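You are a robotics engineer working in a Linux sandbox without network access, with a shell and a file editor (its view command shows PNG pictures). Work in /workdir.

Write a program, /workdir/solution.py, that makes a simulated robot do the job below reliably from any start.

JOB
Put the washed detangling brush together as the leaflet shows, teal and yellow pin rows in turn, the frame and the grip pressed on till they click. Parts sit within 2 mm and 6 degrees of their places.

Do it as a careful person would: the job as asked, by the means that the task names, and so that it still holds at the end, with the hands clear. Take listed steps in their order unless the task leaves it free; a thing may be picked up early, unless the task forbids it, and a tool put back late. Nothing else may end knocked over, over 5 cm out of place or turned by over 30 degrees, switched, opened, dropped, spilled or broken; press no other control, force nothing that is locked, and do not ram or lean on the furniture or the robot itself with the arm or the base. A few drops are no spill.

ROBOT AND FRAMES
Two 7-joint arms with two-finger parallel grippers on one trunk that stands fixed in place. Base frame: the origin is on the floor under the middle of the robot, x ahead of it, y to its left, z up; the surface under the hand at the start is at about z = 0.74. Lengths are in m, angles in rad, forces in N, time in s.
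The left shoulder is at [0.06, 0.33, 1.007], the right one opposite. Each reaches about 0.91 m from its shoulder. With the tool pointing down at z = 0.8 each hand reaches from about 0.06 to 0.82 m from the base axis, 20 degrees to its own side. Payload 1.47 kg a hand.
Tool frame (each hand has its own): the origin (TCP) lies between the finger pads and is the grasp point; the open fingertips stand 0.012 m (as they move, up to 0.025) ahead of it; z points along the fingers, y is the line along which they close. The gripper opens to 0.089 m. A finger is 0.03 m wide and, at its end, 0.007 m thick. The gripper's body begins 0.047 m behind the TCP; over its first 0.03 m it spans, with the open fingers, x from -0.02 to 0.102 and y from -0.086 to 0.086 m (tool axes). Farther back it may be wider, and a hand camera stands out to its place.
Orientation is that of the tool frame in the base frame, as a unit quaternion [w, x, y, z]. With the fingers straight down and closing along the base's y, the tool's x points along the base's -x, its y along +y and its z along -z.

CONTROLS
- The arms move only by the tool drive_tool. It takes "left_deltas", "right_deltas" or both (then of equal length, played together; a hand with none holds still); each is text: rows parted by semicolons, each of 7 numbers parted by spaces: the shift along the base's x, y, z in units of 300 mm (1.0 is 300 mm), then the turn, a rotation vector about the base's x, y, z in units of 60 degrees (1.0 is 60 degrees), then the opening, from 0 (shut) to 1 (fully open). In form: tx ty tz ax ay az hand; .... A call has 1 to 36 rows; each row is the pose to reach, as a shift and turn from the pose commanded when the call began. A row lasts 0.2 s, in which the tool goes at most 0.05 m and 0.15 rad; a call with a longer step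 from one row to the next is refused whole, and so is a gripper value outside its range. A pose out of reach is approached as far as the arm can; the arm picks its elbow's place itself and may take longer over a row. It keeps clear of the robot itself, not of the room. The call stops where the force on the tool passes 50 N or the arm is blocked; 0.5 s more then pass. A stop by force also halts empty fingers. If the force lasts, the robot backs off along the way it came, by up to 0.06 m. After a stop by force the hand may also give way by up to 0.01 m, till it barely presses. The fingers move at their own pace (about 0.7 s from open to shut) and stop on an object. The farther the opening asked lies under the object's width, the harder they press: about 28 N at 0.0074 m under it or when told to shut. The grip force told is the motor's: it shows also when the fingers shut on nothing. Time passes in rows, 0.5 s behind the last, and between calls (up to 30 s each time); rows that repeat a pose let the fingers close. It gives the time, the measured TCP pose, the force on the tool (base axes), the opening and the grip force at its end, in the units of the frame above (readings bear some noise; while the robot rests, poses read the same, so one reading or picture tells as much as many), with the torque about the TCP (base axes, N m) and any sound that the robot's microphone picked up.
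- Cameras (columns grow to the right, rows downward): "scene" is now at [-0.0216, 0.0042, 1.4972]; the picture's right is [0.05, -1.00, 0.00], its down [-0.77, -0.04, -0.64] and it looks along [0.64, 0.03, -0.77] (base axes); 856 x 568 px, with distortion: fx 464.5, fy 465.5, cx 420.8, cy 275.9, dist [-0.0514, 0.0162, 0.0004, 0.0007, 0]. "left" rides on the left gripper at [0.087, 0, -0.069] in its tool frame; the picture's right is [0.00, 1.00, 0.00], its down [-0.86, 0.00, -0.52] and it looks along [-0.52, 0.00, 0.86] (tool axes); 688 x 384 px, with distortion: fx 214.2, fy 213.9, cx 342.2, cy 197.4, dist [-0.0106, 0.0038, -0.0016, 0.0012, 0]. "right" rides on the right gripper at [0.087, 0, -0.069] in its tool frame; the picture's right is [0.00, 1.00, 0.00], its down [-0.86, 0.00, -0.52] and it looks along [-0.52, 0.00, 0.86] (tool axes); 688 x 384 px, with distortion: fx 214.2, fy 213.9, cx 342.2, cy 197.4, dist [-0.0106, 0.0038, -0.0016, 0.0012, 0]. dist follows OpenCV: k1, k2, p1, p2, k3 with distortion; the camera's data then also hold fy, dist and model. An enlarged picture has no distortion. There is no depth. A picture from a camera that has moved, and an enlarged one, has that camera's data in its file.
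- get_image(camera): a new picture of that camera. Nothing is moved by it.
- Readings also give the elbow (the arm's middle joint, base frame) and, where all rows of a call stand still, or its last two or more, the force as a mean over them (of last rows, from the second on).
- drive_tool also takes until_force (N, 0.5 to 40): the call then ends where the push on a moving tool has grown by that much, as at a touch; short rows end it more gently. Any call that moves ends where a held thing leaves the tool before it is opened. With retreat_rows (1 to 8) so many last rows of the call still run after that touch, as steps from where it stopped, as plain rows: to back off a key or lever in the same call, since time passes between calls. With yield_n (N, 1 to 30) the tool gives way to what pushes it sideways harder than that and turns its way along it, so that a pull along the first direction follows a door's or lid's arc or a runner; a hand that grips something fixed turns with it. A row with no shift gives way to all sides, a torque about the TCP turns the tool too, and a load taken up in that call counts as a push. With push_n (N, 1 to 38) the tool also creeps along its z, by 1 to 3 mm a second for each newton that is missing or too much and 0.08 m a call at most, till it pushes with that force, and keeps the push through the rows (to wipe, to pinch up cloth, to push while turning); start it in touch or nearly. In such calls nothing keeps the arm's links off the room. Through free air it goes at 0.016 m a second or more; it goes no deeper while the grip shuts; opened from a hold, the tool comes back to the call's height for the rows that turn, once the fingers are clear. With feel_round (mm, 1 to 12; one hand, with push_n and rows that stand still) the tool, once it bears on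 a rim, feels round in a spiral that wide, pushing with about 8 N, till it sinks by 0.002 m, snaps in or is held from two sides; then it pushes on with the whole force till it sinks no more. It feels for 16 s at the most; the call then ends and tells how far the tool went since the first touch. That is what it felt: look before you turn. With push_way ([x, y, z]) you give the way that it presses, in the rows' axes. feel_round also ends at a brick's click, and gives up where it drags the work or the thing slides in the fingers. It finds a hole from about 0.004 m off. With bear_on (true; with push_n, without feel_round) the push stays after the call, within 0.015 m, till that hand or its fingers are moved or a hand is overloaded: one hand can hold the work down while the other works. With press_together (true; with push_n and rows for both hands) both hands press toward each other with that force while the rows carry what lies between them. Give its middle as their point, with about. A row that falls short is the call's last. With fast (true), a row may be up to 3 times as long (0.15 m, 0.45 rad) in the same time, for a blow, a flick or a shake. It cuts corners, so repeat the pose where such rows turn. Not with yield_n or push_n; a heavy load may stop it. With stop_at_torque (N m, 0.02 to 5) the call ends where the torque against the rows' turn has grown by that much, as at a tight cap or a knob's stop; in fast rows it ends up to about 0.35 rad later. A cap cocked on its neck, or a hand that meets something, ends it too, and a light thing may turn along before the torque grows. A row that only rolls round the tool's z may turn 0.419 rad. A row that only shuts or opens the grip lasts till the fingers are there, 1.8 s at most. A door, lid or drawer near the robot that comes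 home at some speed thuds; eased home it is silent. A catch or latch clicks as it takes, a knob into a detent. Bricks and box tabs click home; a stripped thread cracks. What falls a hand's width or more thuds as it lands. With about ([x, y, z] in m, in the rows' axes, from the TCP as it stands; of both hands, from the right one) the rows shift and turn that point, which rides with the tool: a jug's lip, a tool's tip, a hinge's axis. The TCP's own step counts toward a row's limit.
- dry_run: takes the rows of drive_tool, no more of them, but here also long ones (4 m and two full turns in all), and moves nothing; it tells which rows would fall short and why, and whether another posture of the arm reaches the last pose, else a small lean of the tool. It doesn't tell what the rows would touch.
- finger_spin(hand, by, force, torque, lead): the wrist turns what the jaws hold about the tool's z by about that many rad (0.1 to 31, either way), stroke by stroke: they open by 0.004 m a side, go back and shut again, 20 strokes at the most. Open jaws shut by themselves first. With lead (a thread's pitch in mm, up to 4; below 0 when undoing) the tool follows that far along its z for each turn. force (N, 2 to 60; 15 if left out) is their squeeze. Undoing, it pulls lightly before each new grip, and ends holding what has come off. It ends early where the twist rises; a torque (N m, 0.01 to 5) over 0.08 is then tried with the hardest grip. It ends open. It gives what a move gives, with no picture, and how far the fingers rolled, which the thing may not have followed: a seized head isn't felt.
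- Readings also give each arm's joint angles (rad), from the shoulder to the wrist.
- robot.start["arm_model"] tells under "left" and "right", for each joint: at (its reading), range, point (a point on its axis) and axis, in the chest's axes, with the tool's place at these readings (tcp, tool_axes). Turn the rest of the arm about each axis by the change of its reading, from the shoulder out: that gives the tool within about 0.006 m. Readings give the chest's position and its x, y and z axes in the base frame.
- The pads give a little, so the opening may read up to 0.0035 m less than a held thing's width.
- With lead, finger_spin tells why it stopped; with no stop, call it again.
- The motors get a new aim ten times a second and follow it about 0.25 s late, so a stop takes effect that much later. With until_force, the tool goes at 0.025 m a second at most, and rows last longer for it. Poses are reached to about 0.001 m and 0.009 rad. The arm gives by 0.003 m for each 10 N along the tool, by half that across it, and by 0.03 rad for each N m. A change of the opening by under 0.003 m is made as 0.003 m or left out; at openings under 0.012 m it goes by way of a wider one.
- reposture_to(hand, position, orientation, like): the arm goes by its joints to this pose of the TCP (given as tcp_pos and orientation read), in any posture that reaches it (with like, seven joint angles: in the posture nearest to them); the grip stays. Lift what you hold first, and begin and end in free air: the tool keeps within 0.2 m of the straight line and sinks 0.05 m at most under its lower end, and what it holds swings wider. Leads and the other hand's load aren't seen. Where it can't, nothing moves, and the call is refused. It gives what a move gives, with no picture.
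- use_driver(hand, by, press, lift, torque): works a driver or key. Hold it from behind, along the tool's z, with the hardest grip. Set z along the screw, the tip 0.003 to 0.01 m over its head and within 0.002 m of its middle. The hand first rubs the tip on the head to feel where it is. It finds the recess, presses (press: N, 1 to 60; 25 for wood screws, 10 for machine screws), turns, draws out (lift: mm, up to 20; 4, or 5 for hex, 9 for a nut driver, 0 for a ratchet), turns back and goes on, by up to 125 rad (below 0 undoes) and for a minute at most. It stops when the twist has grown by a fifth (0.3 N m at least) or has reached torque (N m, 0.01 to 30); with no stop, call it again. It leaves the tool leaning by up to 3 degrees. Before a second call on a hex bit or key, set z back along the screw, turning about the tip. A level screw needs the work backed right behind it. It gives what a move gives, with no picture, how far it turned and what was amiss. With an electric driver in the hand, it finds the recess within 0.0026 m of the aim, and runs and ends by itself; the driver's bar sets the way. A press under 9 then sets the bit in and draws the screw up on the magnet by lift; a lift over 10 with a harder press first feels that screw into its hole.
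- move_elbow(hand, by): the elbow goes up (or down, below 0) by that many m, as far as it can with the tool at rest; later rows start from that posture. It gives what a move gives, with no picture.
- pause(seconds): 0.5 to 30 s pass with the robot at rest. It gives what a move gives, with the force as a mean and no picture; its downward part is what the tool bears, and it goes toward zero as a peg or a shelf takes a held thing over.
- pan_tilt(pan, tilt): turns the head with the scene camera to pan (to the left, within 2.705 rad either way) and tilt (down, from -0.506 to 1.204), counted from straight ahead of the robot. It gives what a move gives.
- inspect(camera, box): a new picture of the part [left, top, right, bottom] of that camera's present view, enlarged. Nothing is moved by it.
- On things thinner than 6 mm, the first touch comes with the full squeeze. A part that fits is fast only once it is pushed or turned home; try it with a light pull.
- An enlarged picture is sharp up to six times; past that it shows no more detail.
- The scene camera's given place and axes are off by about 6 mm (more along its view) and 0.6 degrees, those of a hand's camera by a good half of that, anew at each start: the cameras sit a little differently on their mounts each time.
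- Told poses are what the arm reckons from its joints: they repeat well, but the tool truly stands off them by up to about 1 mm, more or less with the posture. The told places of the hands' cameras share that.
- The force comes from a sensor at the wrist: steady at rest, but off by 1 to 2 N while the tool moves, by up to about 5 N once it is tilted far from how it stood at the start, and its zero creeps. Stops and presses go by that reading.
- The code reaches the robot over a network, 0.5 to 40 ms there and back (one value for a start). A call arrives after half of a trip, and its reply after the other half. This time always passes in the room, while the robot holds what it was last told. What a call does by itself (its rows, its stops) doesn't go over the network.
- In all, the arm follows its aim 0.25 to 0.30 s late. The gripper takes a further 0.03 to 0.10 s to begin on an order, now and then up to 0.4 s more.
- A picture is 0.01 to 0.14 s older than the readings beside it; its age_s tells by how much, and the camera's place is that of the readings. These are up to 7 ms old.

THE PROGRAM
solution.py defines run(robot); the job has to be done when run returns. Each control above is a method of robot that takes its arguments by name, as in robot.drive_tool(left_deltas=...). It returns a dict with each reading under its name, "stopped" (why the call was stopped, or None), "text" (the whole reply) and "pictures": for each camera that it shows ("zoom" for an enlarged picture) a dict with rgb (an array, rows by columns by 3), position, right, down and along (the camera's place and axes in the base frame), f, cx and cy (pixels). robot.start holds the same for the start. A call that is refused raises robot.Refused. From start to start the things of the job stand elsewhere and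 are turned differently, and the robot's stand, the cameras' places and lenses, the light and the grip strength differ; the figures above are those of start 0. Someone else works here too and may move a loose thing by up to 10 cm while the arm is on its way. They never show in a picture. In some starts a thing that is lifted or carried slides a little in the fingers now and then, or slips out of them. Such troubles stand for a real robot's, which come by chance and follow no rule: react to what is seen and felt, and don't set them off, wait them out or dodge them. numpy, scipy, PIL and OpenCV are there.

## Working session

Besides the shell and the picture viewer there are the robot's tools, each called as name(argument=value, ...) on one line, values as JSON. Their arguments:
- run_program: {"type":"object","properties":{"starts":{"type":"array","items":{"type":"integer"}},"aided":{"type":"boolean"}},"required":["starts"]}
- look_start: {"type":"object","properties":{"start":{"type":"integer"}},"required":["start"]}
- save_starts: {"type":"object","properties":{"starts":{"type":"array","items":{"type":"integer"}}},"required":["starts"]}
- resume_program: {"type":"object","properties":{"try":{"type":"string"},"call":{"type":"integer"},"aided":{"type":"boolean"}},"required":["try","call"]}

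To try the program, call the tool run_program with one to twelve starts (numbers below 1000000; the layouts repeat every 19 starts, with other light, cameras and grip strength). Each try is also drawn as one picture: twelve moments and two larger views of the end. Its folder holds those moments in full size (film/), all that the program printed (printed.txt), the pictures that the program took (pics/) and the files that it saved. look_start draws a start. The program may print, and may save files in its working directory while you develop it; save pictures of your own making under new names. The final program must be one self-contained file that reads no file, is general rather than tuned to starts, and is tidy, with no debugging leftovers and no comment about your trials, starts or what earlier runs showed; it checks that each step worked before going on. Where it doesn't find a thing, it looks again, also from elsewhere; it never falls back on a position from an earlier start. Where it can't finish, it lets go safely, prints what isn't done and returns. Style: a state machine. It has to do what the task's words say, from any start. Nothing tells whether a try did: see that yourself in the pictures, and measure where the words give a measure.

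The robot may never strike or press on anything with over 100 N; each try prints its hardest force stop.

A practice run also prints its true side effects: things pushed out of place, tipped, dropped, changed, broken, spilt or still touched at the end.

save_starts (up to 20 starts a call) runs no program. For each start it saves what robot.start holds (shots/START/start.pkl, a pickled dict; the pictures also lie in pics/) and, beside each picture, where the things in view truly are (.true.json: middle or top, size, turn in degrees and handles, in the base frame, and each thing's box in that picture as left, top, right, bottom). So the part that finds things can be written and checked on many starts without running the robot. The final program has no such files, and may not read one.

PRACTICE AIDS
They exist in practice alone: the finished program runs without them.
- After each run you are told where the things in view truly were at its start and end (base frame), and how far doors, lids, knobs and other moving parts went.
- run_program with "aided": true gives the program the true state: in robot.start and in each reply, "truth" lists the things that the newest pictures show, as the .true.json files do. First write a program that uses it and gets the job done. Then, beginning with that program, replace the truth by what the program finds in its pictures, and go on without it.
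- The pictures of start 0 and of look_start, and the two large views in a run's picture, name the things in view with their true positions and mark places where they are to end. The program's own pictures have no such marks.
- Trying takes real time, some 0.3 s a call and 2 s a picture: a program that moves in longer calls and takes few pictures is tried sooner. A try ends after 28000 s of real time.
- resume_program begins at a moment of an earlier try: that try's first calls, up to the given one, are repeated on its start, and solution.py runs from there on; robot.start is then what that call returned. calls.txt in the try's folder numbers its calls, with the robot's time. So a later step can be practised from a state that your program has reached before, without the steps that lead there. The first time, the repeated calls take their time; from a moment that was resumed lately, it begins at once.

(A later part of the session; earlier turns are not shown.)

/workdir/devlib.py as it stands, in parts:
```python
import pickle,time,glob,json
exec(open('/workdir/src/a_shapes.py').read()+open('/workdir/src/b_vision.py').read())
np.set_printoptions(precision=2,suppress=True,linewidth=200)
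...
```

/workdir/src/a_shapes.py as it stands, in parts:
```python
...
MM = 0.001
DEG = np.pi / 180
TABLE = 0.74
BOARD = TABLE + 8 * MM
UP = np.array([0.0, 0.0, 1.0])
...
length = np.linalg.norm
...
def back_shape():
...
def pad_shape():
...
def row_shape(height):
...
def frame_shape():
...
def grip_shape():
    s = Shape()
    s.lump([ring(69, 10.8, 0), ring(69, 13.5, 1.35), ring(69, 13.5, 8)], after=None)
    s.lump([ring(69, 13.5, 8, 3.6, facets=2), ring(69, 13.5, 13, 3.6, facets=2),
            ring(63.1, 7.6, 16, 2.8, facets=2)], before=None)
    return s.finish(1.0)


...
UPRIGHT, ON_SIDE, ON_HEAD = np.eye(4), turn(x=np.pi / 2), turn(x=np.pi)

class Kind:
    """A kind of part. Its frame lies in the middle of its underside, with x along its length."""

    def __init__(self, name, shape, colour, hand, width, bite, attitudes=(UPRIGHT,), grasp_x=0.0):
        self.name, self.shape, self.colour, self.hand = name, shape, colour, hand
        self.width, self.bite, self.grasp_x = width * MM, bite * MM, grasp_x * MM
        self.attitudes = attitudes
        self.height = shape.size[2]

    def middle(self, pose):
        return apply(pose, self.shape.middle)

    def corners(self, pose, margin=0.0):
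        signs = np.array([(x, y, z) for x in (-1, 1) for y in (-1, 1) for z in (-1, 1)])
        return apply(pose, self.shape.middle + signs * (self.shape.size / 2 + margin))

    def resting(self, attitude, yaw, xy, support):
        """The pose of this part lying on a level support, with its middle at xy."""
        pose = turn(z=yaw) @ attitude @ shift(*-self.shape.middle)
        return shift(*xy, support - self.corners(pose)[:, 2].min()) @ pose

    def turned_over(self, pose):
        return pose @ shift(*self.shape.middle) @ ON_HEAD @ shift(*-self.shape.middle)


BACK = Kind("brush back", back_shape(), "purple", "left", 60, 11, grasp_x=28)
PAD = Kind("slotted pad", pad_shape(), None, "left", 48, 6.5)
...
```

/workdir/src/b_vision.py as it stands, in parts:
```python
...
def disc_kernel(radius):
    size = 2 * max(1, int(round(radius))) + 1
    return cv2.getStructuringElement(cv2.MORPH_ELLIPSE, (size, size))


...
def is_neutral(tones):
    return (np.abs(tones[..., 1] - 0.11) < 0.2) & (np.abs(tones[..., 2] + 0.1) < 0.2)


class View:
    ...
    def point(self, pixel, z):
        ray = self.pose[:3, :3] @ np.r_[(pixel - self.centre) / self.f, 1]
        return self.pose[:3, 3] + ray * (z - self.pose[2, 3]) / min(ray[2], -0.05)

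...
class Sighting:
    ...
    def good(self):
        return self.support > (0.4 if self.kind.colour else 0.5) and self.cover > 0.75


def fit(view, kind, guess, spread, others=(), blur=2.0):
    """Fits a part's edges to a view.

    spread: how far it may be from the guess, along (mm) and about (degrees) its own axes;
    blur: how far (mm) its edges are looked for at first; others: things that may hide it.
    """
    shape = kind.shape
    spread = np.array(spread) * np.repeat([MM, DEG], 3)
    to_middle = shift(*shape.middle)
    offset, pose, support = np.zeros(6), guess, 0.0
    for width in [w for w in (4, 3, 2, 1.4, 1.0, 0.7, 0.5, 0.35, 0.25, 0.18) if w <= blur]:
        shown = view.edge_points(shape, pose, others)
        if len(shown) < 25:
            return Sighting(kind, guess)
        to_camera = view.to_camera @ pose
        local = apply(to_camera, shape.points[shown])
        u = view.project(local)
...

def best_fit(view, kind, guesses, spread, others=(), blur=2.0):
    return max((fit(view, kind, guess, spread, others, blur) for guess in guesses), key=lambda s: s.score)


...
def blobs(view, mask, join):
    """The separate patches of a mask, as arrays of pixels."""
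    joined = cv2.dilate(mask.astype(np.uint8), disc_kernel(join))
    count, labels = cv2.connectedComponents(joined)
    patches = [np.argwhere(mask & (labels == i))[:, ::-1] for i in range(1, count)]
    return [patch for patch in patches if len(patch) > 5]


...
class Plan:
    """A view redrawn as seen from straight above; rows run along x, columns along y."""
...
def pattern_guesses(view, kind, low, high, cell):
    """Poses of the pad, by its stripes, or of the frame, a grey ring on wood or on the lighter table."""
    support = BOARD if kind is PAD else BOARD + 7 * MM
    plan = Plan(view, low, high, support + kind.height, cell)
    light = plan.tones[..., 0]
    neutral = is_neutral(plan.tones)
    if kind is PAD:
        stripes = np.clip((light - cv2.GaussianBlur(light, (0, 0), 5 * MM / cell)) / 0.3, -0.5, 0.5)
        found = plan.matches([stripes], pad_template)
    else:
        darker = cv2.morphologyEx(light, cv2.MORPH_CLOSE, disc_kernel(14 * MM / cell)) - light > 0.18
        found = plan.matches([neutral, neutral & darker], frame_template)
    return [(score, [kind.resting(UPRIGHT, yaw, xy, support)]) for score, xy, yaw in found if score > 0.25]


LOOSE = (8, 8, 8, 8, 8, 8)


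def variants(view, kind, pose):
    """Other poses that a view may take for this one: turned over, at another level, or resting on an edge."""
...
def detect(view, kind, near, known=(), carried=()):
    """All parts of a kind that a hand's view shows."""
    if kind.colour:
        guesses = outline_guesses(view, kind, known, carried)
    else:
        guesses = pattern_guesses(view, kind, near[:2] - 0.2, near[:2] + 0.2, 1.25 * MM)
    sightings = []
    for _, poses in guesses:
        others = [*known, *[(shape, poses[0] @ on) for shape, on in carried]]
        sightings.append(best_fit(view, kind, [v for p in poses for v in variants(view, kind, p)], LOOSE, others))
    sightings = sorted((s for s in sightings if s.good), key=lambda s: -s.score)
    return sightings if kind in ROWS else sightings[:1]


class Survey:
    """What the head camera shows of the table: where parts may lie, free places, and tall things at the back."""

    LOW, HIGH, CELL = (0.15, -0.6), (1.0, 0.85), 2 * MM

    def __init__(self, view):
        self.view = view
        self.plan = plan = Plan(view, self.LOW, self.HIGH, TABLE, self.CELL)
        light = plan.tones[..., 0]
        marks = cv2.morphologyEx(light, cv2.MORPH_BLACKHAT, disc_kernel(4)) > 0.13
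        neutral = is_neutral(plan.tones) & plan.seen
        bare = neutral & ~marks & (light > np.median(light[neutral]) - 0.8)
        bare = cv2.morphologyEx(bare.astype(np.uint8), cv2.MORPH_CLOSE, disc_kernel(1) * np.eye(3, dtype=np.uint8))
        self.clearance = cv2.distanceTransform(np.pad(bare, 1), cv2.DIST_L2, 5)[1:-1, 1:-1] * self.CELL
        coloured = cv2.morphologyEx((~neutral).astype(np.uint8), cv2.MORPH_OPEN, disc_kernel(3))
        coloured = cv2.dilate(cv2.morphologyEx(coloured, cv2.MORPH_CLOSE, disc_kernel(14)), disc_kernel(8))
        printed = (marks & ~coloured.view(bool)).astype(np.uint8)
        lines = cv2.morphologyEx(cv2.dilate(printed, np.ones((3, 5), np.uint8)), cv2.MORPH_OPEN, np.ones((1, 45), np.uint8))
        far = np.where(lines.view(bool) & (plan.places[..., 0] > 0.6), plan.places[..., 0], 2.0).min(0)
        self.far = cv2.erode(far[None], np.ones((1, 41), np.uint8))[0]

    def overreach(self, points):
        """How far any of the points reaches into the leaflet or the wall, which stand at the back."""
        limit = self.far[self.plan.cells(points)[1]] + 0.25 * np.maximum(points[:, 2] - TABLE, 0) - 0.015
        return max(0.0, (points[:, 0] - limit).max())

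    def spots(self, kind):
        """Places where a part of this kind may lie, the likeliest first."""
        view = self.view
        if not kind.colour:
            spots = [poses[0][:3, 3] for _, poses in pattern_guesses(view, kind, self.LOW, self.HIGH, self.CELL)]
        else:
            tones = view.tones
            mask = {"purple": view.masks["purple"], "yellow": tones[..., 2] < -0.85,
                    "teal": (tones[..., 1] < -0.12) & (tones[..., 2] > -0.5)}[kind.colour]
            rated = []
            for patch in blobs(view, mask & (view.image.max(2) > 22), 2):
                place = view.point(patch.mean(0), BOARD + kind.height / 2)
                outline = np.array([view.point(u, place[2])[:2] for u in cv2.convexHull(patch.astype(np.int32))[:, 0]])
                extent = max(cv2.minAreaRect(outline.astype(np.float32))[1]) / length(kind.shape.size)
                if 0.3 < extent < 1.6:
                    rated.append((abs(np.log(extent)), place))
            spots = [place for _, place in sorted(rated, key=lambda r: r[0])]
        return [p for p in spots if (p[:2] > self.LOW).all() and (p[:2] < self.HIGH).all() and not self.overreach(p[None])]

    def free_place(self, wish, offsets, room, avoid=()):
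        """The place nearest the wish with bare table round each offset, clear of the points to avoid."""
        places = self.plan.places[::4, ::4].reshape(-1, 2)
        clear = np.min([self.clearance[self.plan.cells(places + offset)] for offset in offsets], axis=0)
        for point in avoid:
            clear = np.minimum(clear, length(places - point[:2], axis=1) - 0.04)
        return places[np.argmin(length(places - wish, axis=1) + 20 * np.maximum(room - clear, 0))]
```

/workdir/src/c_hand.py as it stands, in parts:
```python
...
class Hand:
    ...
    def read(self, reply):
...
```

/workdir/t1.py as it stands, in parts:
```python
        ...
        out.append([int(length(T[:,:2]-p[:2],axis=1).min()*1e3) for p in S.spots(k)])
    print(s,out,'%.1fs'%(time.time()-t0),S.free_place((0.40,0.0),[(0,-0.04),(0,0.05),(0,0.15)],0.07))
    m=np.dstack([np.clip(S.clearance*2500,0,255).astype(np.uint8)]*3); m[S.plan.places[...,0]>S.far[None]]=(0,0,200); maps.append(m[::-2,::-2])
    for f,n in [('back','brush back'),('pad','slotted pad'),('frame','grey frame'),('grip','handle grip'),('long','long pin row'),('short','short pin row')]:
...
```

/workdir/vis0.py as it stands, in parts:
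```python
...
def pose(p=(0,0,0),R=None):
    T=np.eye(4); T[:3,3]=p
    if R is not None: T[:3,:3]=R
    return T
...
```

View /workdir/pics/a.png

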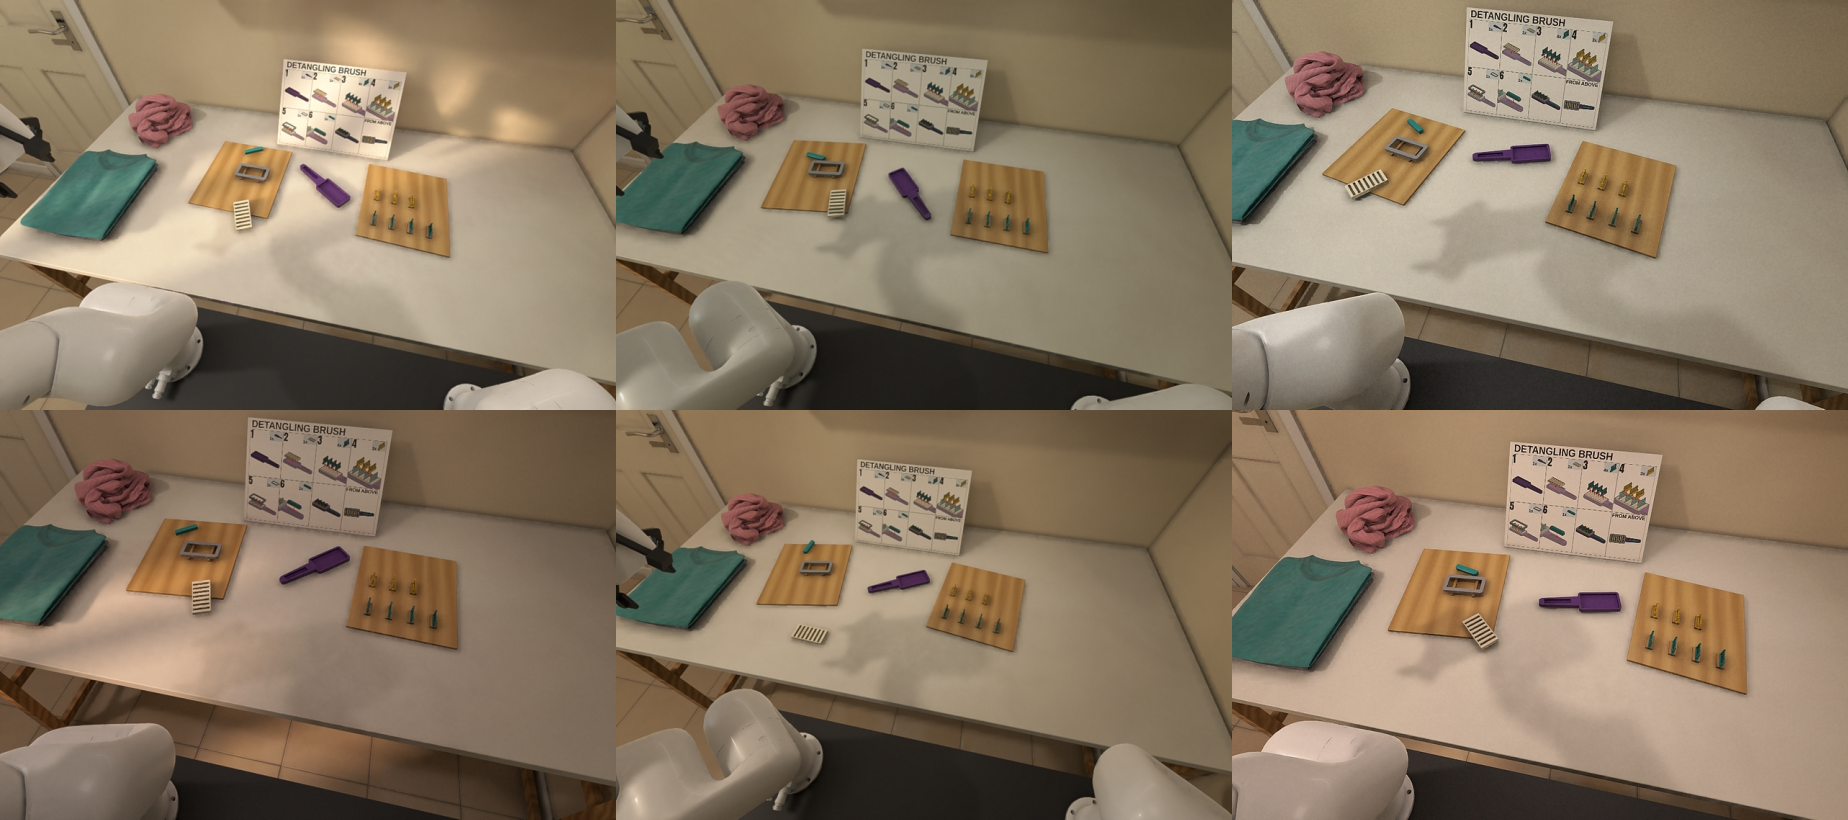

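```bash
cd /workdir && python3 - <<'EOF'
p='/workdir/src/b_vision.py'; s=open(p).read()
def rep(a,b):
    global s
    assert s.count(a)==1,(s.count(a),a); s=s.replace(a,b)
rep('''def fit(view, kind, guess, spread, others=(), blur=2.0):
    """Fits a part's edges to a view.

    spread: how far it may be from the guess, along (mm) and about (degrees) its own axes;
    blur: how far (mm) its edges are looked for at first; others: things that may hide it.
    """
    shape = kind.shape
    spread = np.array(spread) * np.repeat([MM, DEG], 3)
''','''class Slack:
    """How far a part may be from a guess: in mm along and across an axis, in degrees about it and off it."""

    def __init__(self, along, across, about, off, axis=UP):
        self.along, self.across, self.about, self.off, self.axis = along, across, about, off, axis

    def spread(self, pose):
        """The same, for the part's own three shifts and three turns."""
        share = (self.axis @ pose[:3, :3]) ** 2
        return np.r_[MM * (self.along * share + self.across * (1 - share)),
                     DEG * (self.about * share + self.off * (1 - share))]


def fit(view, kind, guess, slack, others=(), blur=2.0):
    """Fits a part's edges to a view. others may hide it; blur: how far (mm) the edges are sought at first."""
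    shape, spread = kind.shape, slack.spread(guess)
''')
rep('''def best_fit(view, kind, guesses, spread, others=(), blur=2.0):
    return max((fit(view, kind, guess, spread, others, blur) for guess in guesses), key=lambda s: s.score)
''','''def best_fit(view, kind, guesses, slack, others=(), blur=2.0):
    return max((fit(view, kind, guess, slack, others, blur) for guess in guesses), key=lambda s: s.score)
''')
rep("return self.support > (0.4 if self.kind.colour else 0.5) and self.cover > 0.75","return self.support > (0.3 if self.kind.colour else 0.5) and self.cover > 0.75")
rep('''LOOSE = (8, 8, 8, 8, 8, 8)


''','')
rep('''        sightings.append(best_fit(view, kind, [v for p in poses for v in variants(view, kind, p)], LOOSE, others))
''','''        poses = [variant for pose in poses for variant in variants(view, kind, pose)]
        sightings.append(best_fit(view, kind, poses, Slack(2, 8, 6, 1), others))
''')
rep("for score, xy, yaw in found if score > 0.25]","for score, xy, yaw in found if score > 0.15]")
a=s.index('class Survey:'); b=s.index('    def free_place')
s=s[:a]+'''class Survey:
    """What the head camera shows of the table: where parts may lie, free places, and how far back it is clear."""

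    LOW, HIGH, CELL = (0.15, -0.6), (1.0, 0.85), 2 * MM

    def __init__(self, view):
        self.view = view
        self.plan = plan = Plan(view, self.LOW, self.HIGH, TABLE, self.CELL)
        light = cv2.GaussianBlur(plan.tones[..., 0], (0, 0), 1)
        marks = cv2.morphologyEx(light, cv2.MORPH_BLACKHAT, disc_kernel(4)) > 0.11
        neutral = is_neutral(cv2.GaussianBlur(plan.tones, (0, 0), 1)) & plan.seen
        bare = neutral & ~marks & (light > np.median(light[neutral]) - 0.8)
        self.clearance = cv2.distanceTransform(np.pad(bare, 1).view(np.uint8), cv2.DIST_L2, 5)[1:-1, 1:-1] * self.CELL
        wood = (plan.tones[..., 2] < np.median(plan.tones[..., 2][neutral]) - 0.25) & (plan.tones[..., 1] > 0)
        count, labels = cv2.connectedComponents(cv2.morphologyEx(wood.view(np.uint8), cv2.MORPH_OPEN, disc_kernel(5)))
        patches = [plan.places[labels == i].astype(np.float32) for i in range(1, count)]
        boards = [p for p in patches if all(0.2 < side < 0.4 for side in cv2.minAreaRect(p)[1])]
        self.far = max((board[:, 0].max() for board in boards), default=0.85)

    def overreach(self, points):
        """How far any of the points reaches behind the parts boards, where the leaflet leans."""
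        return max(0.0, (points[:, 0] - self.far - 0.2 * np.maximum(points[:, 2] - TABLE, 0)).max())

    def coloured(self, kind):
        """The pixels in a part's colour, which its surroundings dilute where the part is thin."""
        tones = self.view.tones
        around = cv2.medianBlur(np.clip(tones * 60 + 128, 0, 255).astype(np.uint8), 25) / 60 - 128 / 60
        if kind.colour == "teal":
            return (tones[..., 1] < np.minimum(around[..., 1] - 0.22, 0.03)) & (tones[..., 2] > -0.6)
        if kind.colour == "yellow":
            return tones[..., 2] < np.minimum(around[..., 2] - 0.22, -0.7)
        return self.view.masks[kind.colour]

    def spots(self, kind):
        """Places where a part of this kind may lie, the likeliest first."""
        view = self.view
        if kind.colour:
            rated = []
            for patch in blobs(view, self.coloured(kind) & (view.image.max(2) > 22), 2):
                place = view.point(patch.mean(0), BOARD + kind.height / 2)
                outline = np.array([view.point(u, place[2])[:2] for u in cv2.convexHull(patch.astype(np.int32))[:, 0]])
                extent = max(cv2.minAreaRect(outline.astype(np.float32))[1]) / length(kind.shape.size)
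                if 0.3 < extent < 1.8:
                    rated.append((abs(np.log(extent)) + 2 * max(0, -kind.side * place[1]), place))
            spots = [place for _, place in sorted(rated, key=lambda r: r[0])]
        else:
            spots = [poses[0][:3, 3] for _, poses in pattern_guesses(view, kind, self.LOW, self.HIGH, self.CELL)]
        return [p for p in spots if (p[:2] > self.LOW).all() and (p[:2] < (self.far + 0.03, self.HIGH[1])).all()]

'''+s[b:]
open(p,'w').write(s)
p='/workdir/src/a_shapes.py'; s=open(p).read()
a=s.index('class Kind:'); b=s.index('    def middle(self, pose)')
s=s[:a]+'''class Kind:
    """A kind of part. Its frame lies in the middle of its underside, with x along its length.

    side: the hand that takes it if it can; bite: how far (mm) the fingers reach down its sides;
    depth: how far (mm) it sinks into its place; attitudes: the ways it may lie.
    """

    def __init__(self, name, shape, colour, side, bite, depth=0.0, attitudes=(UPRIGHT,), grasp_x=0.0):
        self.name, self.shape, self.colour, self.side, self.attitudes = name, shape, colour, side, attitudes
        self.bite, self.depth, self.grasp_x = bite * MM, depth * MM, grasp_x * MM
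        self.height = shape.size[2]

'''+s[b:s.index('BACK = Kind')]+'''LEFT, RIGHT = 1, -1
BACK = Kind("brush back", back_shape(), "purple", LEFT, 7, grasp_x=28)
PAD = Kind("slotted pad", pad_shape(), None, LEFT, 5.5, 7)
TEAL_ROW = Kind("teal pin row", row_shape(31), "teal", RIGHT, 11, 8, (UPRIGHT, ON_SIDE))
YELLOW_ROW = Kind("yellow pin row", row_shape(24), "yellow", RIGHT, 7, 8, (UPRIGHT, ON_SIDE))
FRAME = Kind("frame", frame_shape(), None, LEFT, 7, 4)
GRIP = Kind("handle grip", grip_shape(), "teal", LEFT, 8, 8, (UPRIGHT, ON_SIDE, ON_HEAD))
ROWS = (TEAL_ROW, YELLOW_ROW)
'''
open(p,'w').write(s)
EOF
sed -i "s/m\[S.plan.places\[...,0\]>S.far\[None\]\]/m[S.plan.places[...,0]>S.far]/; s/print(s,out,/print(s,out,'far %.3f'%S.far,/" t1.py; python3 t1.py
```

```text
7 [[18], [], [10, 9, 9, 8, 513, 793, 792, 780, 784, 802], [10, 10, 11, 462, 973], [10, 5, 18], [13, 416, 507, 366, 547, 600, 496, 653]] far 0.786 3.2s [0.39 0.  ]
   back  0.1s [-2  0  5] y0 l0 s0.63 c0.96
   pad   1.6s [-14  -7   5] y-0 l7 s0.67 c1.00
   frame 1.2s [-2 -2  5] y0 l1 s0.81 c1.00
   grip  0.5s [-1 -2  4] y-0 l90 s0.76 c0.98
   long  0.5s [ 1 -6 -7] y-0 l2 s0.40 c0.92
   short 0.3s [-3 -4 -2] y-1 l1 s0.44 c0.97|[-4 -2 -1] y-1 l0 s0.35 c0.97
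8 [[15], [9, 21, 5], [3, 4, 3, 3, 559], [4, 3, 4, 489, 840], [9, 10, 13], [12, 568, 622, 676, 731]] far 0.774 3.2s [0.37 0.  ]
   back  0.1s [ 3 -2  6] y-0 l0 s0.67 c0.94
   pad   1.4s [3 0 7] y0 l3 s0.83 c1.00
   frame 0.9s [3 1 6] y0 l1 s0.85 c1.00
   grip  0.4s [3 1 6] y-0 l90 s0.77 c0.99
   long  0.6s [ 3  0 -1] y-0 l1 s0.52 c0.97|[ 7 -5 -5] y2 l1 s0.47 c0.89|[1 0 1] y-0 l1 s0.42 c0.92
   short 0.4s [0 1 0] y2 l1 s0.55 c0.97|[1 1 0] y0 l2 s0.54 c0.95|[1 0 0] y-1 l1 s0.51 c0.98
10 [[23], [12, 22, 14], [7, 8, 9, 7, 545], [10, 9, 9, 706, 527, 824], [13, 5, 13], [16, 539, 595, 650, 706]] far 0.846 2.6s [0.4 0. ]
   back  0.1s [-2  1  2] y-1 l0 s0.51 c0.94
   pad   1.6s [-2  0  4] y-1 l3 s0.80 c1.00
   frame 1.2s [-1  0 -1] y1 l7 s0.86 c1.00
   grip  0.4s [ 8  7 -7] y-0 l90 s0.55 c0.99
   long  0.3s [-1  0  0] y0 l1 s0.48 c0.93|[ 3 -5 -6] y2 l3 s0.40 c0.94
   short 0.3s [-1  1  0] y-0 l0 s0.54 c0.99|[-1  1  0] y-0 l1 s0.45 c0.95|[-1  2 -1] y-0 l0 s0.48 c0.87
12 [[20], [50, 36, 23], [13, 17, 15, 19, 591, 788], [16, 16, 16, 849, 454, 515], [12, 20, 8], [13, 234, 673, 779, 725, 621]] far 0.868 2.7s [0.4 0. ]
   back  0.1s [ 0 -2 -3] y-1 l0 s0.66 c0.87
   pad   1.4s [ 2 -1 -4] y-0 l8 s0.82 c1.00
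   frame 1.2s [ 2  0 -4] y2 l3 s0.86 c1.00
   grip  0.5s [ 3 -1 -4] y180 l91 s0.97 c0.99
   long  0.6s [ 1 -3 -4] y1 l1 s0.57 c0.98|[-3  1  2] y-0 l2 s0.54 c0.94|[ 4 -8 -6] y5 l1 s0.46 c0.92|[-4  0  4] y-1 l1 s0.41 c0.76
   short 0.4s [-3  1  2] y0 l0 s0.70 c1.00|[-2 -1  2] y0 l1 s0.63 c1.00|[-3  2  1] y0 l2 s0.59 c0.95
15 [[23], [25, 13, 1], [6, 6, 7, 7, 589], [6, 6, 7, 607, 521, 628, 691, 519, 814], [11, 3, 19], [8, 611, 718, 772, 665]] far 0.824 2.7s [0.4 0. ]
   back  0.1s [-3 -1 -1] y-0 l0 s0.58 c0.92
   pad   1.5s [-2 -1 -1] y1 l0 s0.79 c1.00
   frame 1.0s [  2   9 -13] y1 l11 s0.78 c1.00
   grip  0.4s [ 1  0 -4] y-0 l90 s0.74 c0.99
   long  0.5s [-2 -2  2] y0 l0 s0.47 c0.95|[ 0 -5  0] y2 l3 s0.40 c0.95|[-1  0  2] y-0 l1 s0.39 c0.89
   short 0.4s [-2 -2  3] y-0 l0 s0.55 c0.99|[-1  0  3] y-0 l1 s0.47 c0.98|[ 2  2 -2] y-3 l1 s0.43 c0.89
17 [[22], [5, 7, 18], [6, 5, 6, 6, 529, 775, 800, 783, 781], [9, 8, 9, 543, 893], [8], [6, 443, 326, 276, 541, 596, 367, 650, 706]] far 0.764 2.7s [ 0.4  -0.01]
   back  0.1s [-9  4  6] y0 l1 s0.70 c0.93
   pad   1.4s [-10   1   7] y-1 l5 s0.75 c1.00
   frame 1.0s [-9 -1  6] y0 l1 s0.82 c1.00
   grip  0.7s [-9 -1  5] y1 l90 s0.71 c0.98
   long  0.5s [-7  2  1] y-2 l1 s0.40 c0.95|[-6  1  0] y-0 l2 s0.41 c0.92|[-6  2  1] y0 l2 s0.41 c0.86|[-4 -6 -4] y3 l1 s0.35 c0.82
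   short 0.3s [-6  2  0] y-0 l1 s0.53 c0.90|[-7  0  0] y-0 l1 s0.48 c0.96|[-7  2  0] y-0 l0 s0.46 c1.00
```

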